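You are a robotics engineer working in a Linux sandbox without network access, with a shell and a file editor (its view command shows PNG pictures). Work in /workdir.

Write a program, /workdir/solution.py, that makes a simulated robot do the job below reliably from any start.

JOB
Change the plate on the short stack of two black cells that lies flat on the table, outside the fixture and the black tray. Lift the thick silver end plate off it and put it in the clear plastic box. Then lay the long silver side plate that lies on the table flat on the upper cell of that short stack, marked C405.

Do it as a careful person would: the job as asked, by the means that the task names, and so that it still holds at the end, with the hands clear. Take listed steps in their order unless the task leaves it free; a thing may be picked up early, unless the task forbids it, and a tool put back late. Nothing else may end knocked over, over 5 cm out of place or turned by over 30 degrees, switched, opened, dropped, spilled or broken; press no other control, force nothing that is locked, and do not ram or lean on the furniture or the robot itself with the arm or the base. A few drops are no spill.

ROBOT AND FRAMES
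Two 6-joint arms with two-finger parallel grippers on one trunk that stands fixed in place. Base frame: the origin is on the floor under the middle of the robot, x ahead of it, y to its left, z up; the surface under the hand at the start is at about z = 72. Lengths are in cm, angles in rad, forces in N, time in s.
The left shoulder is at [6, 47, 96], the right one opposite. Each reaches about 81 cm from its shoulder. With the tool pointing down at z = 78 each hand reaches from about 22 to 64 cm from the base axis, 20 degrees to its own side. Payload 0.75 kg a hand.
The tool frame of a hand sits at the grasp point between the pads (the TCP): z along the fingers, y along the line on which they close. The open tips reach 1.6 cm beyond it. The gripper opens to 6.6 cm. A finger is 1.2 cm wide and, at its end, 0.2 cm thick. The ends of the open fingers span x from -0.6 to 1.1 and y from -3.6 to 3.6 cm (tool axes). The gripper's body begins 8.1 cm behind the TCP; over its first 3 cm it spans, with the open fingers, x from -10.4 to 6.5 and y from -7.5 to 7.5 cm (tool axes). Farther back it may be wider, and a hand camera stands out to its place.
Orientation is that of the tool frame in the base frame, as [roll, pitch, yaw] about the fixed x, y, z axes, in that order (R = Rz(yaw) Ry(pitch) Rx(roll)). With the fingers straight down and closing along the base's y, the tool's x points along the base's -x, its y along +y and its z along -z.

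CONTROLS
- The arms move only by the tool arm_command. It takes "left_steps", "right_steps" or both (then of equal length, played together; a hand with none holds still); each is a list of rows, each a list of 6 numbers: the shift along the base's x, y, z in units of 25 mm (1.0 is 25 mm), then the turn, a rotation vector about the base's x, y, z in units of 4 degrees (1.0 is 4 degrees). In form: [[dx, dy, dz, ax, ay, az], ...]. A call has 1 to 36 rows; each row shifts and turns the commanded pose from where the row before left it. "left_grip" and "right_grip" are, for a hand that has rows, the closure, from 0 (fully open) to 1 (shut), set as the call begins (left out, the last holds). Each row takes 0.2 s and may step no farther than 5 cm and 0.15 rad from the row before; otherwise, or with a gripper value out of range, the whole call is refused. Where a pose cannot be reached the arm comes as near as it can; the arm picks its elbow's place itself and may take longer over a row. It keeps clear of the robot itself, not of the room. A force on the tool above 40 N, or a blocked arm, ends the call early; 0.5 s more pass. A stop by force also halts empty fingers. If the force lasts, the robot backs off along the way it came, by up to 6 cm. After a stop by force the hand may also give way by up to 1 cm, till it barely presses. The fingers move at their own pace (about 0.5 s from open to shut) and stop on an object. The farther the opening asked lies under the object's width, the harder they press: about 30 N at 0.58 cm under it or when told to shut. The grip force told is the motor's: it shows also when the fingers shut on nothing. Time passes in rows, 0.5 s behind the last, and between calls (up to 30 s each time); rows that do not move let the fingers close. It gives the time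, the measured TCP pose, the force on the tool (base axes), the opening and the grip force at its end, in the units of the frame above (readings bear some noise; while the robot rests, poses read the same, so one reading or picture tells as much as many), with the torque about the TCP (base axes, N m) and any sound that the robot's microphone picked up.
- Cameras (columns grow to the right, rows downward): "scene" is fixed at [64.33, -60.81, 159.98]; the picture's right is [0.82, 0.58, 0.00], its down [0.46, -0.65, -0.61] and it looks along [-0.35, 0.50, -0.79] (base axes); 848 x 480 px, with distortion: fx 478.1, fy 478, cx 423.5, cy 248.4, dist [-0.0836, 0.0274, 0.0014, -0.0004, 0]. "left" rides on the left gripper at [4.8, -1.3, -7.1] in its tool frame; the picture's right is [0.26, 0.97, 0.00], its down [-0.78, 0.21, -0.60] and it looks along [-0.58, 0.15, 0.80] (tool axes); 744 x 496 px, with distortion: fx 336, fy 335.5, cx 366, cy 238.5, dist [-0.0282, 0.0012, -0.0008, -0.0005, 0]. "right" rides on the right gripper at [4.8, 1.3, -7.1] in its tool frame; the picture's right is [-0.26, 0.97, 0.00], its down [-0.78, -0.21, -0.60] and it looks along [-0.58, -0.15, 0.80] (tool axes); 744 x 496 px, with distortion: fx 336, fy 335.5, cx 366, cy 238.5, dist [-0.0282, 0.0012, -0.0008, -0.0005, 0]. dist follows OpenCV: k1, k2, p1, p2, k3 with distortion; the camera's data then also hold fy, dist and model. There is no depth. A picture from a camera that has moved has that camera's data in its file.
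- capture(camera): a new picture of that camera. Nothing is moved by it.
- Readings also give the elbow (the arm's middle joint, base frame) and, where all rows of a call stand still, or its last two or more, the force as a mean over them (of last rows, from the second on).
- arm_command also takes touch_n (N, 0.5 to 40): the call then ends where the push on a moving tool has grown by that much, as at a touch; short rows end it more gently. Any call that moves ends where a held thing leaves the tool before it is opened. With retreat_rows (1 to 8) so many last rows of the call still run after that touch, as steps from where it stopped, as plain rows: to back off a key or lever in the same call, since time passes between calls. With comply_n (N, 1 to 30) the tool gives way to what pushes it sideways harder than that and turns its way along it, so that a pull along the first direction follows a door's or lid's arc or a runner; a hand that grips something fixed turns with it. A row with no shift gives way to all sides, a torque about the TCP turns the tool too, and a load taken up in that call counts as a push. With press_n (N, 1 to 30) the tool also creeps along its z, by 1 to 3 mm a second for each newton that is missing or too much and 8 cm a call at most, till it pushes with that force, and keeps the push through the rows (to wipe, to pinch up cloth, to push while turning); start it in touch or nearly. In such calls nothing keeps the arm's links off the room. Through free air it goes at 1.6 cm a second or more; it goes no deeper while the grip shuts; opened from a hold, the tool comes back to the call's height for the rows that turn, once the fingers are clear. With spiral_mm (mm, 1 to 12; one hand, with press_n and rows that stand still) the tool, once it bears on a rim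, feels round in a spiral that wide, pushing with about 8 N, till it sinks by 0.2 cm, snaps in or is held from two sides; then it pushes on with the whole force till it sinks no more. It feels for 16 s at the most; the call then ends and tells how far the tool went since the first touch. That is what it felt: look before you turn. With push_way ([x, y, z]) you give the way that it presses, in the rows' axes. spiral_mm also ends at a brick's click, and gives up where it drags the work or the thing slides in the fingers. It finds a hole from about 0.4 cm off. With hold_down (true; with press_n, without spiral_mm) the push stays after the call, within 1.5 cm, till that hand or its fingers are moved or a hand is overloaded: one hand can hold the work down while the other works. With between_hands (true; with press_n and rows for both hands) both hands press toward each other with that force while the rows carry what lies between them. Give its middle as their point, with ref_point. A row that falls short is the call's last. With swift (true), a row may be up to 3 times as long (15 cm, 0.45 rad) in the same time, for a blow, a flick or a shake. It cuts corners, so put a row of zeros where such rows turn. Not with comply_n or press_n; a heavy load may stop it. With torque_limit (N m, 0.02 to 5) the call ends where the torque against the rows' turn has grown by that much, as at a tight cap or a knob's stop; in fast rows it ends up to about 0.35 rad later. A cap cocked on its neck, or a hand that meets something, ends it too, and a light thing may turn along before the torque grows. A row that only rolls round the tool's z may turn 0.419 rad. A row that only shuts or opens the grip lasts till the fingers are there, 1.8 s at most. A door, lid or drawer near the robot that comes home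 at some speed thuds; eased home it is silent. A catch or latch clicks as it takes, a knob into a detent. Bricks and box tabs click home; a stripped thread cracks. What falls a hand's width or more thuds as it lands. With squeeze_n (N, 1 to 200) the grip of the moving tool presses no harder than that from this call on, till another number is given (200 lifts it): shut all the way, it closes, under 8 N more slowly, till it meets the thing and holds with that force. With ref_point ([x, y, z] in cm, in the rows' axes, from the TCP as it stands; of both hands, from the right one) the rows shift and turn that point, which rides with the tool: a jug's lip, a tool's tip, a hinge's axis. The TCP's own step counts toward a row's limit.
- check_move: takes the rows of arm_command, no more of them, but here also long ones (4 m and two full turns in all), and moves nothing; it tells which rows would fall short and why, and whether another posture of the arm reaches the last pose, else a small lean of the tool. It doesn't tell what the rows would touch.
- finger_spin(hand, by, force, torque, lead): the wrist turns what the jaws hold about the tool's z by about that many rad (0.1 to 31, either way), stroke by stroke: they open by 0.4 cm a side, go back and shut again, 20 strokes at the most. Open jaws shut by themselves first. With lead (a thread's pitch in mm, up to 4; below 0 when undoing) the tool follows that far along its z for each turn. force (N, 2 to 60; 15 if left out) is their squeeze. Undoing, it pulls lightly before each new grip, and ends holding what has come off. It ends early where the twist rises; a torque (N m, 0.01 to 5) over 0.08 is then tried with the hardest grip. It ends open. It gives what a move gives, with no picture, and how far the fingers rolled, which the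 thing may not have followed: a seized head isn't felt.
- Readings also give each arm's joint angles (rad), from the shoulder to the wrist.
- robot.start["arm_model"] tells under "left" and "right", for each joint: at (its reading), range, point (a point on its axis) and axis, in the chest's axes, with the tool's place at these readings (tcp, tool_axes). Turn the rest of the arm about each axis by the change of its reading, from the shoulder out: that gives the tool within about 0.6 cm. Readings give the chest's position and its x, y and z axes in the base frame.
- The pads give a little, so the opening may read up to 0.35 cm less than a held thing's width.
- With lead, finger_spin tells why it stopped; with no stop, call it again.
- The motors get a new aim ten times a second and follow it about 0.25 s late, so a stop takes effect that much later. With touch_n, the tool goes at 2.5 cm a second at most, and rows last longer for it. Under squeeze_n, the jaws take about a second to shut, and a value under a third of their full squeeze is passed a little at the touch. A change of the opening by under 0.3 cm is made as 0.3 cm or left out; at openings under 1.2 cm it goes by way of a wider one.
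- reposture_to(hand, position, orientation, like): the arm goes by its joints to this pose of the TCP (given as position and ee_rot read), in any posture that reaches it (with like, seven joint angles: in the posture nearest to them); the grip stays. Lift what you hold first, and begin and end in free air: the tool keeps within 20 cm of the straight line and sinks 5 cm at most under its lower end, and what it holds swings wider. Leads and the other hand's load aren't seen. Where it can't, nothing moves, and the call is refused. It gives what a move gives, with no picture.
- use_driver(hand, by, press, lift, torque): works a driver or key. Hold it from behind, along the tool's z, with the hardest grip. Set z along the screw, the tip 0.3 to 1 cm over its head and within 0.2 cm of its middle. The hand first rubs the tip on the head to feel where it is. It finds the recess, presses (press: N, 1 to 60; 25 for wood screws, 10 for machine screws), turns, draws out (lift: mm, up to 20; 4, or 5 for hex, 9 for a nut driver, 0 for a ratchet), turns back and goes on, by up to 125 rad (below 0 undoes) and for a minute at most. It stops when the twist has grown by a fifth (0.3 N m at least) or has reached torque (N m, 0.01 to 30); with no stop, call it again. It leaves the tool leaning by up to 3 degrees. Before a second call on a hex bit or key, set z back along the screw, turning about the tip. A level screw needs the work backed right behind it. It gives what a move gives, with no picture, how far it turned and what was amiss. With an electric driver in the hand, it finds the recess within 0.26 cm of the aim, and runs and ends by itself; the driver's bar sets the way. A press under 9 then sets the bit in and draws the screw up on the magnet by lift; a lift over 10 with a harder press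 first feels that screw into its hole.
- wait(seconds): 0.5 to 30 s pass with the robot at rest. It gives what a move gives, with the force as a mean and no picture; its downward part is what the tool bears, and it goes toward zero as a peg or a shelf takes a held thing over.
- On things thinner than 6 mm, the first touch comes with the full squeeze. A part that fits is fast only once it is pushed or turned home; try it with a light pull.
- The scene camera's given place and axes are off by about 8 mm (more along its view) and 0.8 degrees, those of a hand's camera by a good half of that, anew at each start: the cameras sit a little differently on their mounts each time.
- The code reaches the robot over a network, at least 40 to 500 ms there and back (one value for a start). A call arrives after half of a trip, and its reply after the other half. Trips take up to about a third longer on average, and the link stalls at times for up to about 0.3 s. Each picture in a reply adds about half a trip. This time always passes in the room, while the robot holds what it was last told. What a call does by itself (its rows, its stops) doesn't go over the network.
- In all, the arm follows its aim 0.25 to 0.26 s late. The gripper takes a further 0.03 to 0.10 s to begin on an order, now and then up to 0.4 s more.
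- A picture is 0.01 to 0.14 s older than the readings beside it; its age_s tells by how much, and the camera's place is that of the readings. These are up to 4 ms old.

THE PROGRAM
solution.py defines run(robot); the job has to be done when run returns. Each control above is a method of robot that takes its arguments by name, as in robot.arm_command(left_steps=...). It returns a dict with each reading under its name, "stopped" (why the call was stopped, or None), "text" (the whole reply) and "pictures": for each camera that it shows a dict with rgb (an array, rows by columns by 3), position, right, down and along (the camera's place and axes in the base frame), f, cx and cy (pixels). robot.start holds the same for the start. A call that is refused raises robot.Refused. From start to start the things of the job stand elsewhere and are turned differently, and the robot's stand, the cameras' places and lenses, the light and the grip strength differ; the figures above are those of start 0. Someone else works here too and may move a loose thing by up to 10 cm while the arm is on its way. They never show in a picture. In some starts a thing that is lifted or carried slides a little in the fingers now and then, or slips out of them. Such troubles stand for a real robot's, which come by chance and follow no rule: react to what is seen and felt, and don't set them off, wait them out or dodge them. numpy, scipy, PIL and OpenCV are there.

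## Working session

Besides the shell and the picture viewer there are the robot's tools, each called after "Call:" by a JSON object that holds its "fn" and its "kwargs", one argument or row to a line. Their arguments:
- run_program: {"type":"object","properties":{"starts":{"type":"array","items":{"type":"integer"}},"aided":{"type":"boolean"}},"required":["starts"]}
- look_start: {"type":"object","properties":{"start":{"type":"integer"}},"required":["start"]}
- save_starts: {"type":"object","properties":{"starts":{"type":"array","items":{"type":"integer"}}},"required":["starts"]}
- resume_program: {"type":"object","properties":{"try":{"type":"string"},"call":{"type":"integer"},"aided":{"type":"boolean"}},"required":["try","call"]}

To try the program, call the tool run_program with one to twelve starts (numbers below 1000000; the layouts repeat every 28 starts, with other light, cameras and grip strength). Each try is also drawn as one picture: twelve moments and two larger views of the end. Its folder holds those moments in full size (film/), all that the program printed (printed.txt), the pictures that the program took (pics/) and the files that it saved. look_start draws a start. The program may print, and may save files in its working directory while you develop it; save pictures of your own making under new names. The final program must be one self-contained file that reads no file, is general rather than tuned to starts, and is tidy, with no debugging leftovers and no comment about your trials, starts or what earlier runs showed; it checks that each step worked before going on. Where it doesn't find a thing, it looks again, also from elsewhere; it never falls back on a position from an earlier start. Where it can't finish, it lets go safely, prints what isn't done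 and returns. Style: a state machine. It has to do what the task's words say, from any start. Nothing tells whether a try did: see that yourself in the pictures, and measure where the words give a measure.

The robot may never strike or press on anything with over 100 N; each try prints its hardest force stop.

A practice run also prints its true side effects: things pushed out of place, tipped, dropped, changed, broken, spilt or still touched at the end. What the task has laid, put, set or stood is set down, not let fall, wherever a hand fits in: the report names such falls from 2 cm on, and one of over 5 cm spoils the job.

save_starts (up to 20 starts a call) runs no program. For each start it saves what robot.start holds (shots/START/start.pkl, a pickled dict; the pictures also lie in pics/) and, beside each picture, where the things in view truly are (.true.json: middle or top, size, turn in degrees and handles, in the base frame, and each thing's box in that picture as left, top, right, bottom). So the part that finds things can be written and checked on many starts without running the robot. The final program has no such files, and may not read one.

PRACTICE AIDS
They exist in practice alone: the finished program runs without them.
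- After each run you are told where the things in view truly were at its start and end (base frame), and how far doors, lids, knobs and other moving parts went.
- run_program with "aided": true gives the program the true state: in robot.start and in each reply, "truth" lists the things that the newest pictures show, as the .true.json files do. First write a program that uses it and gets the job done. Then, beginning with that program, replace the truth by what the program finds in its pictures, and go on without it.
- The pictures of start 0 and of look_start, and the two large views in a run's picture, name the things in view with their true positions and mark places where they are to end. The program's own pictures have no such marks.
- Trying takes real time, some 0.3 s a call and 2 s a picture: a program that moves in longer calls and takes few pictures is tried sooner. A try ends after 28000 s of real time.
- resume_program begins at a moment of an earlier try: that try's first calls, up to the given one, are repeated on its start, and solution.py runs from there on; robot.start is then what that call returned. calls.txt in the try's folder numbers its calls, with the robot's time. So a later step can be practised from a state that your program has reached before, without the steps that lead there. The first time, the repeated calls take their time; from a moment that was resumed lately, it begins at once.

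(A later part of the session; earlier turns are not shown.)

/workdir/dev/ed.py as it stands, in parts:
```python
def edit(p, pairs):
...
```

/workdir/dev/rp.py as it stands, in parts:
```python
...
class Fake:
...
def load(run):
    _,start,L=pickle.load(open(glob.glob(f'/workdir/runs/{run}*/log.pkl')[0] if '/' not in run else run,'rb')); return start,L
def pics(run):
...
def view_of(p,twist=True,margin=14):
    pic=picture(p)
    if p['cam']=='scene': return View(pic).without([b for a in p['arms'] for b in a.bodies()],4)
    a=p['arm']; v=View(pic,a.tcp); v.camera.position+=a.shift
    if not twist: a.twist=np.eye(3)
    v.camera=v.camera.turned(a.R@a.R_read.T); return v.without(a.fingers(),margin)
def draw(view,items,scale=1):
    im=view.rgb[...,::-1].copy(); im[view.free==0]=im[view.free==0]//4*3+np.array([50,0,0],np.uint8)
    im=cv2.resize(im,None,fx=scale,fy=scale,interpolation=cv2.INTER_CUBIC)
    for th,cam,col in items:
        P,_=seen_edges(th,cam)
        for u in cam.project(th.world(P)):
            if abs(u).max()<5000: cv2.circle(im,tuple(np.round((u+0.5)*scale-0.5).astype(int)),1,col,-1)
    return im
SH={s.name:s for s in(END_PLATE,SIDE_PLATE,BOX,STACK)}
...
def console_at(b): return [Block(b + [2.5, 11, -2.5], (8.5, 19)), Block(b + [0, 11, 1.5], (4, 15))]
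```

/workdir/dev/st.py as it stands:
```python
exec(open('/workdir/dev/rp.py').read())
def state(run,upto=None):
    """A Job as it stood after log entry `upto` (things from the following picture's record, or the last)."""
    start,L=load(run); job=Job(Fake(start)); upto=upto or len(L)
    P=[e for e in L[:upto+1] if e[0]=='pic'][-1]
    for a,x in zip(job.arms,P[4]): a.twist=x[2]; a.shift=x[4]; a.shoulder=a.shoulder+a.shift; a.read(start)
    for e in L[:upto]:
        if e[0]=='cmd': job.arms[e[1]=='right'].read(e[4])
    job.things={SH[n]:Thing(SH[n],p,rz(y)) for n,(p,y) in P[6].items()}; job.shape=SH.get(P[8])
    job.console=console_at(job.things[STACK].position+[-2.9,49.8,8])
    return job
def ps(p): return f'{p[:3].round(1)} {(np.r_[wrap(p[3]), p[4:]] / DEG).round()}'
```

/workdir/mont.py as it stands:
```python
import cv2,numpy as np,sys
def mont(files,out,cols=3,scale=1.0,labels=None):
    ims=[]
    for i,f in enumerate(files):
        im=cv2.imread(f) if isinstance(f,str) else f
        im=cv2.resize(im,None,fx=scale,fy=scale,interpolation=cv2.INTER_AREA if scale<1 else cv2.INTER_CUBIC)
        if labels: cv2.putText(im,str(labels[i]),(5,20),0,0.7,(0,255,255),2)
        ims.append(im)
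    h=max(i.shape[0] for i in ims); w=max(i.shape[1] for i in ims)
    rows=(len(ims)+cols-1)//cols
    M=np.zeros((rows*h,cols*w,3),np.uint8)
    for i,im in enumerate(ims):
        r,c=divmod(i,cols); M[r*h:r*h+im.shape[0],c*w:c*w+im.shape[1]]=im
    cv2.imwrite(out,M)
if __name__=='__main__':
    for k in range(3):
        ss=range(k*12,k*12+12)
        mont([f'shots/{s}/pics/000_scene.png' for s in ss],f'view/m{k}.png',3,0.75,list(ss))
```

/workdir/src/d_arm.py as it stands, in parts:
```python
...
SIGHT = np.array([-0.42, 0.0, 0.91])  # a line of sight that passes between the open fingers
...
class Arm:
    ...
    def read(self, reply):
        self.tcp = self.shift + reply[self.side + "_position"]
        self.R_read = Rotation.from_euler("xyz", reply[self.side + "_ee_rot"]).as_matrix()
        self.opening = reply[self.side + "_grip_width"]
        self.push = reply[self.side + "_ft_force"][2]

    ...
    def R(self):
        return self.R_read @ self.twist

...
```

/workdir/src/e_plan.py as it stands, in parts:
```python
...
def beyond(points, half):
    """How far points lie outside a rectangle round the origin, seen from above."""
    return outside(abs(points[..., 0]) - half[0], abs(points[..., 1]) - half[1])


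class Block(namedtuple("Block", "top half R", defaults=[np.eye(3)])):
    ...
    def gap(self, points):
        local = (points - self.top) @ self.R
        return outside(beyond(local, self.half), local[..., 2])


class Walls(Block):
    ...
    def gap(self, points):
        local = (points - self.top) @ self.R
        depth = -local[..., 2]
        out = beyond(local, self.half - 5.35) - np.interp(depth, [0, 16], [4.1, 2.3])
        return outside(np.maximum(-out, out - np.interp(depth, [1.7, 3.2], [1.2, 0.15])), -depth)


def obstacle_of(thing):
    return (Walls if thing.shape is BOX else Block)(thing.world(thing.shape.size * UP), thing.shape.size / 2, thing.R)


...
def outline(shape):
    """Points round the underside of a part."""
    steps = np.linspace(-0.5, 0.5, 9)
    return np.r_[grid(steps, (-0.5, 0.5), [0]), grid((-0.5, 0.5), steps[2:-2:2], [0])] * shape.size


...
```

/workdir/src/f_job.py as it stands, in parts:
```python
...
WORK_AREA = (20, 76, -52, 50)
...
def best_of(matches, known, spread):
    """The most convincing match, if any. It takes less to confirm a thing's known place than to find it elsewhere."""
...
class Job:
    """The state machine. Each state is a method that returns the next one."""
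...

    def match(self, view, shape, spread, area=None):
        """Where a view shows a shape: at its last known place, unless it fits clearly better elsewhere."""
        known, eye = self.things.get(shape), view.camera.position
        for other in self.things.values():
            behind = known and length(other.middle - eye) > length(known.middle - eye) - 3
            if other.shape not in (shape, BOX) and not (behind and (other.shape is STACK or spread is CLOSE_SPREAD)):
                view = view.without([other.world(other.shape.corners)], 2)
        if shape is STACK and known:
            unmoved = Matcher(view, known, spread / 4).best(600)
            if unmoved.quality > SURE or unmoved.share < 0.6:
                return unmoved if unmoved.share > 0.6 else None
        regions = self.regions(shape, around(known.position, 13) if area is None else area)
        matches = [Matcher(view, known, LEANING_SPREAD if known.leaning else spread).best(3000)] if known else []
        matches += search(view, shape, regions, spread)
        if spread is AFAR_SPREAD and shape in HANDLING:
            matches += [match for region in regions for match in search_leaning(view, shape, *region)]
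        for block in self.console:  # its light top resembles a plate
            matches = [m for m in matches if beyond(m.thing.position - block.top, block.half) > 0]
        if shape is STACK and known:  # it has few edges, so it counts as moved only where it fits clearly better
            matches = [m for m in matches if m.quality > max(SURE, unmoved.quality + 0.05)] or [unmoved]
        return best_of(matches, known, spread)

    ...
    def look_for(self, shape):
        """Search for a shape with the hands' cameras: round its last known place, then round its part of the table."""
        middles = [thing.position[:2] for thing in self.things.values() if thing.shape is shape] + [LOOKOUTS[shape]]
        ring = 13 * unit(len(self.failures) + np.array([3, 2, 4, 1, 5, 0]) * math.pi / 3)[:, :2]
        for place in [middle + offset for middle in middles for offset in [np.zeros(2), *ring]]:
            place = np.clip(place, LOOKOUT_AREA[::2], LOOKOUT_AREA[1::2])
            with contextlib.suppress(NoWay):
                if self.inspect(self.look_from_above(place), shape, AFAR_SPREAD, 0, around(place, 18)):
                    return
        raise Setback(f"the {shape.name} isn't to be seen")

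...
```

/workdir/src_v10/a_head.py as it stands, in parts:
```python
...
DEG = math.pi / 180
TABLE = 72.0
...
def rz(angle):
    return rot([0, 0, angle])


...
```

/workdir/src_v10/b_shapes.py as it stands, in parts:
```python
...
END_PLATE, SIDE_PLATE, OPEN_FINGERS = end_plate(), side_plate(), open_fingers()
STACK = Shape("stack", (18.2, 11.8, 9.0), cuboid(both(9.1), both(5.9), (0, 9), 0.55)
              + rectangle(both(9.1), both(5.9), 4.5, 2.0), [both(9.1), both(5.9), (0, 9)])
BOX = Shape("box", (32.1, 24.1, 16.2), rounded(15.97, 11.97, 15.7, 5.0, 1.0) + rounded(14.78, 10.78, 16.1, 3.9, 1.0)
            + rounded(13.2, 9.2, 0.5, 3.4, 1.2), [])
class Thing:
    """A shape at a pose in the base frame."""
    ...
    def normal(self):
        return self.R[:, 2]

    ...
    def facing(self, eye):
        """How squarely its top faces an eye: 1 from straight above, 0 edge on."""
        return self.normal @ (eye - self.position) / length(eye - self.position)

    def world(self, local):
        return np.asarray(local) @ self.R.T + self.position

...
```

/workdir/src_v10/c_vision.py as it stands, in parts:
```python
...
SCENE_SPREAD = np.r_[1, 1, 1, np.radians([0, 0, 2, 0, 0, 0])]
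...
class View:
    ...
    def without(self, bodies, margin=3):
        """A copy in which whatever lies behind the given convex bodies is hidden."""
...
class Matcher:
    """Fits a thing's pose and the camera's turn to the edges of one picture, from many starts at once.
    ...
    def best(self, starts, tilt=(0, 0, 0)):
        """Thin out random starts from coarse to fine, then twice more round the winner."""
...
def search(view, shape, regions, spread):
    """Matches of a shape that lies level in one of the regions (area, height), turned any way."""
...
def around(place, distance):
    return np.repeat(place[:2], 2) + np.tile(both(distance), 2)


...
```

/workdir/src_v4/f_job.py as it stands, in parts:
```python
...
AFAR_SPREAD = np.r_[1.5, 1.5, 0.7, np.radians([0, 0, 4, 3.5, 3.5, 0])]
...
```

Call:
{"fn": "run_program", "kwargs": {
  "starts": [98,106,107,108,109,110,111,112,113,114,115,116],
  "aided": true
}}

```text
start 98: the program ran to its end; ended at 195 s after 84 calls; force stops 0; side effects: none; picture: runs/046_start98/film.png
truly, at the start (base frame, cm): end plate middle [49.8, -3.0, 82.0], turned -90.0 degrees; reject box middle [34.0, -30.2, 80.1], turned 1.0 degrees; side plate middle [33.4, 19.2, 72.8], turned 50.0 degrees; battery cell middle [48.0, -2.8, 78.7], turned 0.0 degrees; battery cell middle [48.0, -2.8, 74.2], turned 0.0 degrees
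truly, at the end (base frame, cm): end plate middle [36.0, -28.8, 73.4], turned -176.0 degrees; reject box middle [34.0, -30.2, 80.1], turned 1.0 degrees; side plate middle [48.3, -4.0, 81.8], turned 178.0 degrees; battery cell middle [48.0, -2.8, 78.7], turned 0.0 degrees
truly, parts that move: tall yellow clamp slides from 0 (shut) to 20 (open) mm: 0 at the start, 0 to 0 on the way, 0 at the end; short yellow clamp slides from 0 (shut) to 20 (open) mm: 0 at the start, 0 to 0 on the way, 0 at the end; near black pusher slides from 0 (shut) to 20 (open) mm: 0 at the start, 0 to 0 on the way, 0 at the end; red stop button slides from 0 (shut) to 8 (open) mm: 0 at the start, 0 to 0 on the way, 0 at the end; rear clamp switch turns from 0 (shut) to 90 (open) degrees: 0 at the start, 0 to 0 on the way, 0 at the end; front clamp switch turns from 0 (shut) to 90 (open) degrees: 0 at the start, 0 to 0 on the way, 0 at the end; side clamp switch turns from 0 (shut) to 90 (open) degrees: 0 at the start, 0 to 0 on the way, 0 at the end

calls 84 pics 14 t 194.7 cpu 56 legs 2

start 106: the program ran to its end; ended at 439 s after 157 calls; force stops 0; side effects: none; picture: runs/046_start106/film.png
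truly, at the start (base frame, cm): end plate middle [59.8, -8.0, 82.0], turned -90.0 degrees; reject box middle [42.4, -33.6, 80.1], turned -4.0 degrees; side plate middle [65.7, 16.3, 72.8], turned -1.0 degrees; battery cell middle [58.0, -7.8, 78.7], turned 0.0 degrees; battery cell middle [58.0, -7.8, 74.2], turned 0.0 degrees
truly, at the end (base frame, cm): end plate middle [44.0, -33.4, 73.4], turned 176.0 degrees; reject box middle [42.4, -33.6, 80.1], turned -4.0 degrees; side plate middle [65.7, 16.3, 72.8], turned -1.0 degrees; battery cell middle [58.0, -7.8, 78.7], turned 0.0 degrees
truly, parts that move: red stop button slides from 0 (shut) to 8 (open) mm: 0 at the start, 0 to 0 on the way, 0 at the end; rear clamp switch turns from 0 (shut) to 90 (open) degrees: 0 at the start, 0 to 0 on the way, 0 at the end; front clamp switch turns from 0 (shut) to 90 (open) degrees: 0 at the start, 0 to 0 on the way, 0 at the end; side clamp switch turns from 0 (shut) to 90 (open) degrees: 0 at the start, 0 to 0 on the way, 0 at the end; tall yellow clamp slides from 0 (shut) to 20 (open) mm: 0 at the start, 0 to 0 on the way, 0 at the end; short yellow clamp slides from 0 (shut) to 20 (open) mm: 0 at the start, 0 to 0 on the way, 0 at the end; near black pusher slides from 0 (shut) to 20 (open) mm: 0 at the start, 0 to 0 on the way, 0 at the end
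e.
Setback: there is no safe way to move the side plate.
Setback: there is no safe way to move the side plate.
Setback: there is no safe way to move the side plate.
Setback: there is no safe way to move the side plate.
Setback: there is no safe way to move the side plate.
Setback: there is no safe way to move the side plate.
Setback: there is no safe way to move the side plate.
Setback: there is no safe way to move the side plate.
Setback: there is no safe way to move the side plate.
Setback: there is no safe way to move the side plate.
Setback: there is no safe way to move the side plate.
Setback: there is no safe way to move the side plate.
Not done: the side plate isn't laid on the stack.
calls 157 pics 41 t 438.8 cpu 185 legs 2

start 107: the program ran to its end; ended at 301 s after 122 calls; force stops 0; side effects: none; picture: runs/046_start107/film.png
truly, at the start (base frame, cm): end plate middle [54.8, -8.0, 82.0], turned -90.0 degrees; reject box middle [34.9, -35.0, 80.1], turned 177.0 degrees; side plate middle [35.9, 17.1, 72.8], turned -174.0 degrees; battery cell middle [53.0, -7.8, 78.7], turned 0.0 degrees
truly, at the end (base frame, cm): end plate middle [39.9, -32.8, 73.4], turned 179.0 degrees; reject box middle [40.5, -33.1, 80.1], turned 177.0 degrees; side plate middle [53.4, -7.9, 81.8], turned 7.0 degrees; battery cell middle [53.0, -7.8, 78.7], turned 0.0 degrees
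truly, parts that move: console power switch turns from 0 (shut) to 90 (open) degrees: 90 at the start, 90 to 90 on the way, 90 at the end; red stop button slides from 0 (shut) to 8 (open) mm: 0 at the start, 0 to 0 on the way, 0 at the end; rear clamp switch turns from 0 (shut) to 90 (open) degrees: 0 at the start, 0 to 0 on the way, 0 at the end; front clamp switch turns from 0 (shut) to 90 (open) degrees: 0 at the start, 0 to 0 on the way, 0 at the end; side clamp switch turns from 0 (shut) to 90 (open) degrees: 0 at the start, 0 to 0 on the way, 0 at the end; blue reset button slides from 0 (shut) to 4 (open) mm: -0 at the start, -0 to -0 on the way, -0 at the end; tall yellow clamp slides from 0 (shut) to 20 (open) mm: 0 at the start, 0 to 0 on the way, 0 at the end; short yellow clamp slides from 0 (shut) to 20 (open) mm: 0 at the start, 0 to 0 on the way, 0 at the end

calls 122 pics 20 t 300.6 cpu 73 legs 3

start 108: the program ran to its end; ended at 410 s after 166 calls; force stops 0; side effects: none; picture: runs/046_start108/film.png
truly, at the start (base frame, cm): end plate middle [59.8, -3.0, 82.0], turned -90.0 degrees; reject box middle [43.8, -28.9, 80.1], turned 9.0 degrees; side plate middle [59.5, 23.1, 72.8], turned -56.0 degrees; battery cell middle [58.0, -2.8, 78.7], turned 0.0 degrees
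truly, at the end (base frame, cm): end plate middle [43.6, -28.8, 73.4], turned 10.0 degrees; reject box middle [43.8, -28.9, 80.1], turned 9.0 degrees; side plate middle [57.6, -2.7, 81.8], turned 169.0 degrees; battery cell middle [58.0, -2.8, 78.7], turned 0.0 degrees
truly, parts that move: tall yellow clamp slides from 0 (shut) to 20 (open) mm: 0 at the start, 0 to 0 on the way, 0 at the end; short yellow clamp slides from 0 (shut) to 20 (open) mm: 0 at the start, 0 to 0 on the way, 0 at the end; near black pusher slides from 0 (shut) to 20 (open) mm: 0 at the start, 0 to 0 on the way, 0 at the end; red stop button slides from 0 (shut) to 8 (open) mm: 0 at the start, 0 to 0 on the way, 0 at the end; rear clamp switch turns from 0 (shut) to 90 (open) degrees: 0 at the start, 0 to 0 on the way, 0 at the end; front clamp switch turns from 0 (shut) to 90 (open) degrees: 0 at the start, 0 to 0 on the way, 0 at the end; side clamp switch turns from 0 (shut) to 90 (open) degrees: 0 at the start, 0 to 0 on the way, 0 at the end; blue reset button slides from 0 (shut) to 4 (open) mm: -0 at the start, -0 to -0 on the way, -0 at the end
Setback: the fingers missed the side plate.
calls 166 pics 28 t 409.6 cpu 105 legs 5

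start 109: the program ran to its end; ended at 384 s after 156 calls; force stops 1, the hardest at 40 N; side effects: none; picture: runs/046_start109/film.png
truly, at the start (base frame, cm): end plate middle [59.8, 2.0, 82.0], turned -90.0 degrees; reject box middle [45.1, -24.0, 80.1], turned -5.0 degrees; side plate middle [41.5, 26.4, 72.8], turned 35.0 degrees; battery cell middle [58.0, 2.2, 78.7], turned 0.0 degrees
truly, at the end (base frame, cm): end plate middle [45.2, -23.3, 73.4], turned -4.0 degrees; reject box middle [45.1, -24.0, 80.1], turned -5.0 degrees; side plate middle [58.2, 1.9, 81.8], turned -4.0 degrees; battery cell middle [58.0, 2.2, 78.7], turned 0.0 degrees
truly, parts that move: red stop button slides from 0 (shut) to 8 (open) mm: 0 at the start, 0 to 0 on the way, 0 at the end; rear clamp switch turns from 0 (shut) to 90 (open) degrees: 0 at the start, 0 to 0 on the way, 0 at the end; front clamp switch turns from 0 (shut) to 90 (open) degrees: 0 at the start, 0 to 0 on the way, 0 at the end; tall yellow clamp slides from 0 (shut) to 20 (open) mm: 0 at the start, 0 to 0 on the way, 0 at the end; short yellow clamp slides from 0 (shut) to 20 (open) mm: 0 at the start, 0 to 0 on the way, 0 at the end; near black pusher slides from 0 (shut) to 20 (open) mm: 0 at the start, 0 to 0 on the way, 0 at the end; side clamp switch turns from 0 (shut) to 90 (open) degrees: 0 at the start, 0 to 0 on the way, 0 at the end
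   STOP 49 stopped in row 15 (right hand): the force on the tool passed its limit at 40 N (the readin
Setback: the part slipped out of the fingers.
   STOP 114 stopped in row 6 (left hand): the held thing left the tool; the commanded pose is now the 
Setback: the part slipped out of the fingers.
calls 156 pics 29 t 383.3 cpu 103 legs 5

start 110: the program ran to its end; ended at 284 s after 120 calls; force stops 0; side effects: none; picture: runs/046_start110/film.png
truly, at the start (base frame, cm): end plate middle [54.8, -8.0, 82.0], turned -90.0 degrees; reject box middle [38.0, -30.0, 80.1], turned 0.0 degrees; side plate middle [45.5, 13.3, 72.8], turned 13.0 degrees; battery cell middle [53.0, -7.8, 78.7], turned 0.0 degrees; battery cell middle [53.0, -7.8, 74.2], turned 0.0 degrees
truly, at the end (base frame, cm): end plate middle [38.1, -29.6, 73.4], turned -180.0 degrees; reject box middle [38.0, -30.0, 80.1], turned 0.0 degrees; side plate middle [53.3, -7.8, 81.8], turned -174.0 degrees; battery cell middle [53.0, -7.8, 78.7], turned 0.0 degrees
truly, parts that move: side clamp switch turns from 0 (shut) to 90 (open) degrees: 0 at the start, 0 to 0 on the way, 0 at the end; blue reset button slides from 0 (shut) to 4 (open) mm: -0 at the start, -0 to -0 on the way, -0 at the end; console power switch turns from 0 (shut) to 90 (open) degrees: 90 at the start, 90 to 90 on the way, 90 at the end; red stop button slides from 0 (shut) to 8 (open) mm: 0 at the start, 0 to 0 on the way, 0 at the end; rear clamp switch turns from 0 (shut) to 90 (open) degrees: 0 at the start, 0 to 0 on the way, 0 at the end; front clamp switch turns from 0 (shut) to 90 (open) degrees: 0 at the start, 0 to 0 on the way, 0 at the end; tall yellow clamp slides from 0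 (shut) to 20 (open) mm: 0 at the start, 0 to 0 on the way, 0 at the end; short yellow clamp slides from 0 (shut) to 20 (open) mm: 0 at the start, 0 to 0 on the way, 0 at the end

calls 120 pics 20 t 284.0 cpu 74 legs 3

start 111: the program ran to its end; ended at 273 s after 118 calls; force stops 0; side effects: none; picture: runs/046_start111/film.png
truly, at the start (base frame, cm): end plate middle [49.8, -3.0, 82.0], turned -90.0 degrees; reject box middle [34.9, -28.8, 80.1], turned 4.0 degrees; side plate middle [30.4, 33.6, 72.8], turned -82.0 degrees; battery cell middle [48.0, -2.8, 78.7], turned 0.0 degrees; battery cell middle [48.0, -2.8, 74.2], turned 0.0 degrees
truly, at the end (base frame, cm): end plate middle [33.9, -28.8, 73.4], turned -176.0 degrees; reject box middle [34.9, -28.8, 80.1], turned 4.0 degrees; side plate middle [47.9, -2.7, 81.8], turned 1.0 degrees; battery cell middle [48.0, -2.8, 78.7], turned 0.0 degrees
truly, parts that move: tall yellow clamp slides from 0 (shut) to 20 (open) mm: 0 at the start, 0 to 0 on the way, 0 at the end; short yellow clamp slides from 0 (shut) to 20 (open) mm: 0 at the start, 0 to 0 on the way, 0 at the end; near black pusher slides from 0 (shut) to 20 (open) mm: 0 at the start, 0 to 0 on the way, 0 at the end; far black pusher slides from 0 (shut) to 12 (open) mm: 0 at the start, 0 to 0 on the way, 0 at the end; red stop button slides from 0 (shut) to 8 (open) mm: 0 at the start, 0 to 0 on the way, 0 at the end; rear clamp switch turns from 0 (shut) to 90 (open) degrees: 0 at the start, 0 to 0 on the way, 0 at the end; front clamp switch turns from 0 (shut) to 90 (open) degrees: 0 at the start, 0 to 0 on the way, 0 at the end; side clamp switch turns from 0 (shut) to 90 (open) degrees: 0 at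 the start, 0 to 0 on the way, 0 at the end

calls 118 pics 20 t 273.1 cpu 80 legs 3

start 112: the program ran to its end; ended at 238 s after 96 calls; force stops 0; side effects: none; picture: runs/046_start112/film.png
truly, at the start (base frame, cm): end plate middle [54.8, -8.0, 82.0], turned -90.0 degrees; reject box middle [38.0, -30.0, 80.1], turned 0.0 degrees; side plate middle [34.0, 21.1, 72.8], turned 88.0 degrees; battery cell middle [53.0, -7.8, 78.7], turned 0.0 degrees; battery cell middle [53.0, -7.8, 74.2], turned 0.0 degrees
truly, at the end (base frame, cm): end plate middle [38.0, -30.5, 73.4], turned 0.0 degrees; reject box middle [38.0, -30.0, 80.1], turned 0.0 degrees; side plate middle [52.6, -7.7, 81.8], turned 163.0 degrees; battery cell middle [53.0, -7.8, 78.7], turned 0.0 degrees
truly, parts that move: red stop button slides from 0 (shut) to 8 (open) mm: 0 at the start, 0 to 0 on the way, 0 at the end; rear clamp switch turns from 0 (shut) to 90 (open) degrees: 0 at the start, 0 to 0 on the way, 0 at the end; front clamp switch turns from 0 (shut) to 90 (open) degrees: 0 at the start, 0 to 0 on the way, 0 at the end; side clamp switch turns from 0 (shut) to 90 (open) degrees: 0 at the start, 0 to 0 on the way, 0 at the end; console power switch turns from 0 (shut) to 90 (open) degrees: 90 at the start, 90 to 90 on the way, 90 at the end; tall yellow clamp slides from 0 (shut) to 20 (open) mm: 0 at the start, 0 to 0 on the way, 0 at the end; short yellow clamp slides from 0 (shut) to 20 (open) mm: 0 at the start, 0 to 0 on the way, 0 at the end; near black pusher slides from 0 (shut) to 20 (open) mm: 0 at the start, 0 to 0 on the way, 0 at the end

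calls 96 pics 16 t 237.4 cpu 61 legs 2

start 113: the program ran to its end; ended at 335 s after 136 calls; force stops 1, the hardest at 40 N; side effects: none; picture: runs/046_start113/film.png
truly, at the start (base frame, cm): end plate middle [59.8, -3.0, 82.0], turned -90.0 degrees; reject box middle [38.5, -29.2, 80.1], turned -8.0 degrees; side plate middle [50.8, 22.9, 72.8], turned 130.0 degrees; battery cell middle [58.0, -2.8, 78.7], turned 0.0 degrees
truly, at the end (base frame, cm): end plate middle [39.1, -29.6, 73.4], turned 172.0 degrees; reject box middle [38.5, -29.2, 80.1], turned -8.0 degrees; side plate middle [57.5, -2.6, 81.8], turned 169.0 degrees; battery cell middle [58.0, -2.8, 78.7], turned 0.0 degrees
truly, parts that move: tall yellow clamp slides from 0 (shut) to 20 (open) mm: 0 at the start, 0 to 0 on the way, 0 at the end; short yellow clamp slides from 0 (shut) to 20 (open) mm: 0 at the start, 0 to 0 on the way, 0 at the end; near black pusher slides from 0 (shut) to 20 (open) mm: 0 at the start, 0 to 0 on the way, 0 at the end; red stop button slides from 0 (shut) to 8 (open) mm: 0 at the start, 0 to 0 on the way, 0 at the end; rear clamp switch turns from 0 (shut) to 90 (open) degrees: 0 at the start, 0 to 0 on the way, 0 at the end; front clamp switch turns from 0 (shut) to 90 (open) degrees: 0 at the start, 0 to 0 on the way, 0 at the end; side clamp switch turns from 0 (shut) to 90 (open) degrees: 0 at the start, 0 to 0 on the way, 0 at the end
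   STOP 53 stopped in row 16 (right hand): the force on the tool passed its limit at 40 N (the readin
   STOP 91 stopped in row 3 (left hand): the held thing left the tool; the commanded pose is now the 
Setback: the part slipped out of the fingers.
calls 136 pics 24 t 335.0 cpu 94 legs 4

start 114: the program ran to its end; ended at 424 s after 173 calls; force stops 0; side effects: none; picture: runs/046_start114/film.png
truly, at the start (base frame, cm): end plate middle [59.8, -3.0, 82.0], turned -90.0 degrees; reject box middle [43.0, -25.0, 80.1], turned 0.0 degrees; side plate middle [49.6, 14.7, 72.8], turned 21.0 degrees; battery cell middle [58.0, -2.8, 78.7], turned 0.0 degrees; battery cell middle [58.0, -2.8, 74.2], turned 0.0 degrees
truly, at the end (base frame, cm): end plate middle [46.1, -26.8, 73.4], turned 179.0 degrees; reject box middle [43.0, -25.0, 80.1], turned 0.0 degrees; side plate middle [58.1, -2.6, 81.8], turned -10.0 degrees; battery cell middle [58.0, -2.8, 78.7], turned 0.0 degrees
truly, parts that move: side clamp switch turns from 0 (shut) to 90 (open) degrees: 0 at the start, 0 to 0 on the way, 0 at the end; blue reset button slides from 0 (shut) to 4 (open) mm: -0 at the start, -0 to -0 on the way, -0 at the end; console power switch turns from 0 (shut) to 90 (open) degrees: 90 at the start, 90 to 90 on the way, 90 at the end; red stop button slides from 0 (shut) to 8 (open) mm: 0 at the start, 0 to 0 on the way, 0 at the end; rear clamp switch turns from 0 (shut) to 90 (open) degrees: 0 at the start, 0 to 0 on the way, 0 at the end; front clamp switch turns from 0 (shut) to 90 (open) degrees: 0 at the start, 0 to 0 on the way, 0 at the end; tall yellow clamp slides from 0 (shut) to 20 (open) mm: 0 at the start, 0 to 0 on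 the way, 0 at the end; short yellow clamp slides from 0 (shut) to 20 (open) mm: 0 at the start, 0 to 0 on the way, 0 at the end
   STOP 94 stopped in row 6 (left hand): the held thing left the tool; the commanded pose is now the 
Setback: the part slipped out of the fingers.
   STOP 124 stopped in row 6 (left hand): the held thing left the tool; the commanded pose is now the 
Setback: the part slipped out of the fingers.
calls 173 pics 33 t 423.9 cpu 127 legs 5

start 115: the program ran to its end; ended at 437 s after 191 calls; force stops 0; side effects: none; picture: runs/046_start115/film.png
truly, at the start (base frame, cm): end plate middle [59.8, 2.0, 82.0], turned -90.0 degrees; reject box middle [43.0, -20.0, 80.1], turned 0.0 degrees; side plate middle [51.3, 34.5, 72.8], turned 178.0 degrees; battery cell middle [58.0, 2.2, 78.7], turned 0.0 degrees; battery cell middle [58.0, 2.2, 74.2], turned 0.0 degrees
truly, at the end (base frame, cm): end plate middle [43.0, -20.0, 73.4], turned 1.0 degrees; reject box middle [43.0, -20.0, 80.1], turned 0.0 degrees; side plate middle [57.8, 1.4, 81.8], turned 176.0 degrees; battery cell middle [58.0, 2.2, 78.7], turned 0.0 degrees
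truly, parts that move: red stop button slides from 0 (shut) to 8 (open) mm: 0 at the start, 0 to 0 on the way, 0 at the end; rear clamp switch turns from 0 (shut) to 90 (open) degrees: 0 at the start, 0 to 0 on the way, 0 at the end; blue reset button slides from 0 (shut) to 4 (open) mm: -0 at the start, -0 to -0 on the way, -0 at the end; tall yellow clamp slides from 0 (shut) to 20 (open) mm: 0 at the start, 0 to 0 on the way, 0 at the end; short yellow clamp slides from 0 (shut) to 20 (open) mm: 0 at the start, 0 to 0 on the way, 0 at the end; near black pusher slides from 0 (shut) to 20 (open) mm: 0 at the start, 0 to 0 on the way, 0 at the end; front clamp switch turns from 0 (shut) to 90 (open) degrees: 0 at the start, 0 to 0 on the way, 0 at the end; side clamp switch turns from 0 (shut) to 90 (open) degrees: 0 at the start, 0 to 0 on the way, 0 at the end

calls 191 pics 35 t 436.9 cpu 136 legs 5

start 116: the program ran to its end; ended at 258 s after 110 calls; force stops 1, the hardest at 40 N; side effects: none; picture: runs/046_start116/film.png
truly, at the start (base frame, cm): end plate middle [54.8, -3.0, 82.0], turned -90.0 degrees; reject box middle [38.0, -25.0, 80.1], turned 0.0 degrees; side plate middle [54.1, 15.3, 72.8], turned 3.0 degrees; battery cell middle [53.0, -2.8, 78.7], turned 0.0 degrees; battery cell middle [53.0, -2.8, 74.2], turned 0.0 degrees
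truly, at the end (base frame, cm): end plate middle [37.7, -24.6, 73.4], turned 2.0 degrees; reject box middle [38.0, -25.0, 80.1], turned 0.0 degrees; side plate middle [53.1, -3.0, 81.8], turned -2.0 degrees; battery cell middle [53.0, -2.8, 78.7], turned 0.0 degrees
truly, parts that move: red stop button slides from 0 (shut) to 8 (open) mm: 0 at the start, 0 to 0 on the way, 0 at the end; rear clamp switch turns from 0 (shut) to 90 (open) degrees: 0 at the start, 0 to 0 on the way, 0 at the end; side clamp switch turns from 0 (shut) to 90 (open) degrees: 0 at the start, 0 to 0 on the way, 0 at the end; blue reset button slides from 0 (shut) to 4 (open) mm: -0 at the start, -0 to -0 on the way, -0 at the end; console power switch turns from 0 (shut) to 90 (open) degrees: 90 at the start, 90 to 90 on the way, 90 at the end; front clamp switch turns from 0 (shut) to 90 (open) degrees: 0 at the start, 0 to 0 on the way, 0 at the end; tall yellow clamp slides from 0 (shut) to 20 (open) mm: 0 at the start, 0 to 0 on the way, 0 at the end; short yellow clamp slides from 0 (shut) to 20 (open) mm: 0 at the start, 0 to 0 on the way, 0 at the end
   STOP 49 stopped in row 17 (right hand): the force on the tool passed its limit at 40 N (the readin
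calls 110 pics 19 t 257.0 cpu 65 legs 3
```

```bash
cd /workdir; grep -v -E "mount|^\[(recover)" runs/046_start106/diag.txt | cut -c1-150 | sed -n 38,100p; for s in 22 50 78; do ls -d runs/*_start$s | tail -1; done; grep -h "plan left" runs/039_start78/diag.txt | cut -c1-150
```

```text
[hover] call 45 t 119
    #12 end plate q0.52 s0.49 err [-0.3 -1.1 -0.2] -1
    shift [ 0.4 -1.2  0.3] twist [ 1.1 -1.   6.5] 
[grasp] call 48 t 134
    lowered: off [ 0.2 -0.   0.1] [ 0.2  0.2 -0.3]
    shut 0.57
    #13 box q0.50 s0.91 err [ 0.1 -0.2 -0.2] -1
    #13 end plate q0.36 s0.47 err [ 0.1  0.2 -1.1] -1
    route ['[ 45.2 -34.2  77. ] [-5. 35.  0.]'] 3 from [52.7 -9.2 83.1] [42. 35.  0.] R 49.5
[lift] call 60 t 149
[carry] call 62 t 157
[aim] call 64 t 164
    shift [ 0.7 -1.1  0.3] twist [ 1.1 -1.   6.5] 
    load q0.57 err [ 0.6 -1.1  1.3] -0 true tilt 4
    #14 box q0.48 s0.82 err [ 0.1 -0.1 -0.2] -1
    route ['[ 45.2 -34.1  77. ] [-6. 35.  0.]'] 2 from [ 41.5 -33.7  98.4] [-4. 38. -1.] R 33.8
[set_down] call 65 t 164
    lowered: off [ 0.2 -0.1  0.4] [-0.   0.6 -0. ]
[survey] call 76 t 180
    #15 end plate q0.48 s1.00 err [-0.3  0.9 -1.4] -1
    #15 stack q0.65 s1.00 err [ 0.1  0.1 -1. ] -0
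    #15 box q0.53 s0.88 err [ 0.1 -0.1 -0.2] -1
[choose] call 79 t 187
Setback: there is no safe way to move the side plate.
[survey] call 79 t 187
    #16 end plate q0.48 s1.00 err [-0.3  0.9 -1.4] -1
    #16 stack q0.65 s1.00 err [ 0.1  0.  -0.9] -0
    #16 box q0.53 s0.88 err [ 0.1 -0.1 -0.2] -1
    #17 side plate q0.45 s0.74 err [-45.2  15.    8.1] -88 LEAN 63
[choose] call 83 t 199
Setback: there is no safe way to move the side plate.
[survey] call 83 t 199
    #18 end plate q0.48 s1.00 err [-0.2  0.9 -1.3] -0
    #18 stack q0.65 s1.00 err [ 0.1  0.  -0.9] -0
    #18 box q0.53 s0.88 err [ 0.1 -0.1 -0.2] -1
    #19 side plate q0.92 s0.73 err [-46.1  15.    7.8] -88 LEAN 74
[choose] call 89 t 218
Setback: there is no safe way to move the side plate.
[survey] call 89 t 218
    #20 end plate q0.48 s1.00 err [-0.3  0.9 -1.4] -1
    #20 stack q0.66 s1.00 err [ 0.1  0.1 -0.9] -0
    #20 box q0.54 s0.88 err [ 0.1 -0.1 -0.2] -1
    #21 side plate q0.92 s0.73 err [-46.1  15.1   7.7] -87 LEAN 74
[choose] call 95 t 237
Setback: there is no safe way to move the side plate.
[survey] call 95 t 237
    #22 end plate q0.48 s1.00 err [-0.3  0.9 -1.5] -0
    #22 stack q0.66 s1.00 err [ 0.1  0.  -0.9] -0
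    #22 box q0.54 s0.88 err [ 0.1 -0.1 -0.2] -1
    #23 side plate q0.94 s0.72 err [-46.2  15.    7.3] -88 LEAN 74
[choose] call 101 t 256
Setback: there is no safe way to move the side plate.
[survey] call 101 t 256
    #24 end plate q0.47 s1.00 err [-0.3  0.9 -1.4] -1
    #24 stack q0.65 s1.00 err [ 0.1  0.  -0.9] -0
    #24 box q0.54 s0.88 err [ 0.1 -0.1 -0.2] -1
    #25 side plate q0.90 s0.73 err [-46.1  14.8   7.4] -89 LEAN 74
[choose] call 107 t 275
Setback: there is no safe way to move the side plate.
[survey] call 107 t 275
    #26 end plate q0.48 s1.00 err [-0.3  1.1 -1.6] -0
    #26 stack q0.65 s1.00 err [ 0.1  0.1 -0.9] -0
    #26 box q0.53 s0.88 err [ 0.1 -0.1 -0.2] -1
runs/030_start22
runs/032_start50
runs/039_start78
    plan left c3.4 carry grip [0.4 5.3] pick [64.7 23.1 72.2] [-0. 35.  0.] place [37.  13.2 72.2] [15. 35.  0.] reach [53.4 43.1]
    plan left c3.8 carry grip [-1.6  5.3] pick [61.8 23.7 72.2] [-2. 25.  0.] place [35.1 12.7 72.2] [15. 25.  0.] reach [54.3 44.8]
    plan left c6.6 carry grip [ 3.6 -5.3] pick [69.3 24.4 72.2] [-1. 45.  0.] place [35.3 11.6 72.2] [-90.  45.   0.] reach [55.9 38. ]
```

View /workdir/runs/046_start106/film.png

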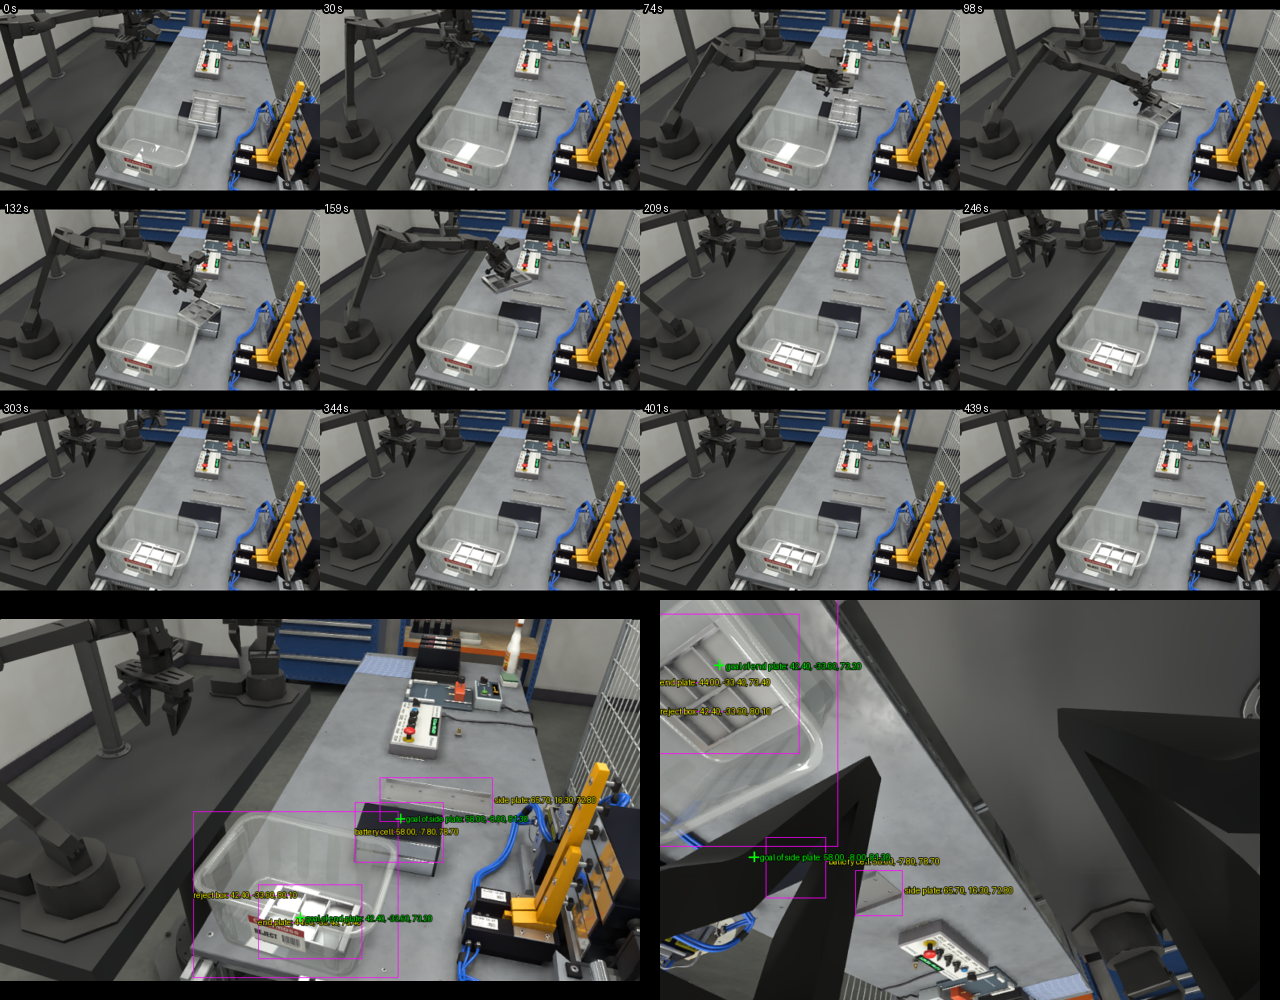

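```bash
cd /workdir; cut -c1-150 runs/046_start106/diag.txt | sed -n 1,16p; cat > dev/q7.py <<'E'
exec(open('/workdir/dev/rp.py').read())
P=pics('046_start106'); ims=[]
for p in P[:4]:
    v=view_of(p); it=[]
    if SIDE_PLATE in p['T']: it.append((p['T'][SIDE_PLATE],v.camera,(0,255,0)))
    ims.append(draw(v,it)); print(p['n'],p['cam'],p['state'],p['things'].get('side plate'))
mont(ims,'/workdir/tmp_a.png',2,0.85)
v=view_of(P[0]); tr=P[0]['T'][SIDE_PLATE]
m=Matcher(v,tr,SCENE_SPREAD).best(3000); print('at truth',m.quality,m.share,m.thing.position-tr.position)
for m in sorted(search(v,SIDE_PLATE,[(np.array(WORK_AREA,float),TABLE)],SCENE_SPREAD),key=lambda m:-m.quality): print(round(m.quality,2),m.share,m.thing.position,m.thing.yaw/DEG)
E
python3 dev/q7.py
```

```text
[survey] call 0 t 0
    #1 end plate NONE q0.37
    mount q0.77 [-0.   -0.43  0.07]
    #2 end plate q0.59 s0.94 err [-0.5  1.6 -0.3] 4
    shift [0.  0.  0.3] twist [0.1 0.3 0. ] 
    #2 end plate q0.37 s1.00 err [ 0.   0.6 -1.7] -0
    #2 stack q0.60 s0.70 err [ 0.1  0.7 -1.4] -0
    #2 box q0.49 s0.90 err [ 0.1 -0.1 -0.2] -1
    #2 side plate NONE q0.37
    mount q0.85 [ 0.15 -0.1  -0.48]
    #3 side plate NONE q0.54
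    mount q0.76 [ 0.12 -0.07 -0.43]
    #4 side plate q0.42 s0.58 err [-43.   16.2   8.4] -88 LEAN 50
[choose] call 16 t 46
    plan right c4.1 draw grip [0.6 5.6] pick [54.3 -8.9 81.5] [90. 35. -0.] place [52.4 -6.2 81.5] [60. 35.  0.] reach [55.1 50.9]
[approach] call 16 t 46
1 scene survey None
2 right survey None
3 left survey None
4 left survey None
at truth 0.32693168444511217 1.0 [ 0.14 -0.03 -1.45]
0.32 1.0 [65.78 15.63 70.99] -0.8261772311448676
0.32 1.0 [65.75 15.57 71.03] -0.8324251427144302
0.31 0.9047619047619048 [ 40.   -41.81  74.01] 179.65805385096382
0.27 1.0 [20.24 13.63 71.34] 89.35894474518723
0.23 1.0 [ 52.49 -19.93  72.83] 85.79898617144734
0.22 1.0 [ 61.74 -21.19  71.29] 87.87661137032774
0.19 1.0 [62.35 48.32 71.74] 90.74382229907383
```

View /workdir/tmp_a.png

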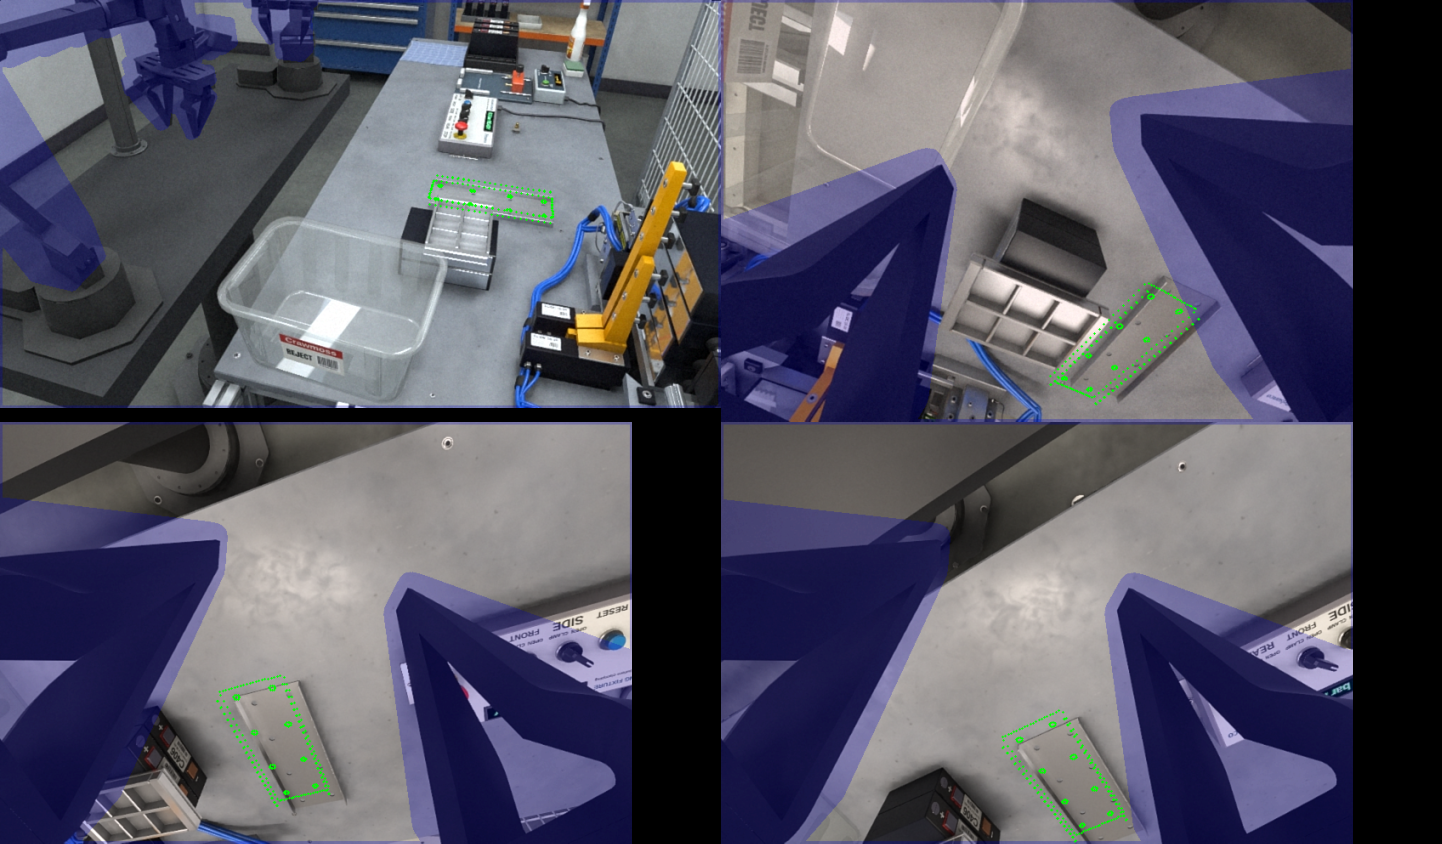

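```bash
cd /workdir; cp -r src src_v11; python3 - <<'E'
exec(open('/workdir/dev/ed.py').read())
edit('src/f_job.py',[
('''    def match(self, view, shape, spread, area=None):
''','''    def plausible(self, thing, eye):
        """Whether a matched thing can be real: not on the console, and if it leans, beside a prop and not edge on."""
        if any(beyond(thing.position - block.top, block.half) < 0 for block in self.console):
            return False
        if not thing.leaning:
            return True
        props = [obstacle_of(self.things[shape]) for shape in (STACK, BOX) if shape in self.things]
        return thing.facing(eye) > 0.3 and any(prop.gap(thing.world(outline(thing.shape))).min() < 5 for prop in props)

    def match(self, view, shape, spread, area=None):
'''),
('''        for block in self.console:  # its light top resembles a plate
            matches = [m for m in matches if beyond(m.thing.position - block.top, block.half) > 0]
''',''),
("        return best_of(matches, known, spread)","        return best_of([m for m in matches if self.plausible(m.thing, eye)], known, spread)"),
("around(place, 18)","around(place, 24)"),
])
E
awk 'length>120{print FILENAME": "FNR}' src/*.py
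cat > dev/q8.py <<'E'
# false positives: search hand pictures with the true part hidden; true positives for leaning parts
exec(open('/workdir/dev/st.py').read())
def job_for(run,p):
    start,L=load(run); job=Job(Fake(start))
    job.things={SH[n]:Thing(SH[n],q,rz(y)) for n,(q,y) in p['things'].items()}
    if STACK in job.things: job.console=console_at(job.things[STACK].position+[-2.9,49.8,8])
    return job
runs=[r.split('/')[-1] for r in sorted(glob.glob('/workdir/runs/03[259]_start*')+glob.glob('/workdir/runs/046_*'))][int(sys.argv[1])::2]
n=0
for run in runs:
    P=[p for p in pics(run) if p['cam']!='scene' and p['state']=='survey' and STACK in p['T']][:3]
    for p in P:
        for shape in (END_PLATE,SIDE_PLATE):
            if shape not in p['T']: continue
            job=job_for(run,p); job.things.pop(shape,None); v=view_of(p); a=p['arm']; tr=p['T'][shape]
            s=a.R@SIGHT; place=v.camera.position+s*(TABLE-v.camera.position[2])/s[2]
            if tr.raw.get('tilt',0)>8: continue
            big=tr.world(shape.corners*[1.1,1.2,1]); v=v.without([big],25); n+=1
            m=job.match(v,shape,AFAR_SPREAD,around(place,24))
            if m: print(run,p['n'],shape.name,'FALSE q%.2f s%.2f'%(m.quality,m.share),m.thing.position.round(0),'lean %.0f'%(math.acos(min(1,m.thing.normal[2]))/DEG),'true',tr.position.round(0),flush=True)
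print('searches',n)
E
(OMP_NUM_THREADS=1 timeout 560 python3 dev/q8.py 0 > dev/q8a.txt 2>&1 &  OMP_NUM_THREADS=1 timeout 560 python3 dev/q8.py 1 > dev/q8b.txt 2>&1; wait); cat dev/q8a.txt dev/q8b.txt
```

```text
032_start42 9 side plate FALSE q0.41 s0.96 [ 35. -52.  76.] lean 64 true [33. 19. 72.]
searches 45
035_start55 28 side plate FALSE q0.42 s0.52 [ 40. -43.  76.] lean 23 true [30. 34. 72.]
035_start66 12 side plate FALSE q0.44 s0.61 [ 30. -30.  72.] lean 0 true [51. 24. 72.]
039_start71 29 side plate FALSE q0.42 s0.79 [ 33. -54.  76.] lean 24 true [43. 21. 72.]
039_start79 2 side plate FALSE q0.47 s0.63 [ 54. -13.  83.] lean 0 true [36. 17. 72.]
searches 47
```

```bash
cd /workdir; cat > dev/q9.py <<'E'
import re,glob,numpy as np,collections
R=collections.defaultdict(list)
for f in sorted(glob.glob('/workdir/runs/0[34][0-9]_*/diag.txt')):
    run=f.split('/')[-2]
    if run[:3] in('044','045'): continue
    L=open(f).read().split('\n'); st=None
    for i,l in enumerate(L):
        m=re.match(r'\[(\w+)\]',l)
        if m: st=m.group(1)
        m=re.match(r'\s+#(\d+) (end plate|side plate|stack|box) q([\d.]+) s([\d.]+) err \[(.*?)\](.*)',l)
        if m and 'mount' in L[i-1] and st in('survey','approach'):
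            e=np.array(m.group(5).split(),float); ok=np.linalg.norm(e)<7
            R[(m.group(2),st,'lean' if 'LEAN' in l else 'level','true' if ok else 'FALSE')].append((float(m.group(3)),float(m.group(4)),run,m.group(1)))
for k in sorted(R):
    q=np.array([r[0] for r in R[k]]); print(k,len(q),np.percentile(q,[0,5,25,50]).round(2),[(r[0],r[1],r[2][-7:]) for r in sorted(R[k])[:5] if r[0]<0.5 and k[1]=='survey'])
E
python3 dev/q9.py
```

```text
('end plate', 'approach', 'lean', 'true') 23 [0.44 0.53 0.54 0.61] []
('end plate', 'approach', 'level', 'true') 74 [0.46 0.49 0.53 0.55] []
('end plate', 'survey', 'lean', 'FALSE') 3 [0.45 0.45 0.46 0.47] [(0.45, 0.41, 'start55'), (0.47, 0.4, 'start55')]
('end plate', 'survey', 'lean', 'true') 25 [0.43 0.54 0.58 0.59] [(0.43, 1.0, 'start55')]
('end plate', 'survey', 'level', 'true') 21 [0.5  0.53 0.57 0.6 ] []
('side plate', 'approach', 'level', 'true') 76 [0.55 0.57 0.62 0.67] []
('side plate', 'survey', 'lean', 'FALSE') 14 [0.42 0.44 0.9  0.92] [(0.42, 0.58, 'tart106'), (0.45, 0.74, 'tart106')]
('side plate', 'survey', 'level', 'true') 2 [0.53 0.54 0.57 0.61] []
```

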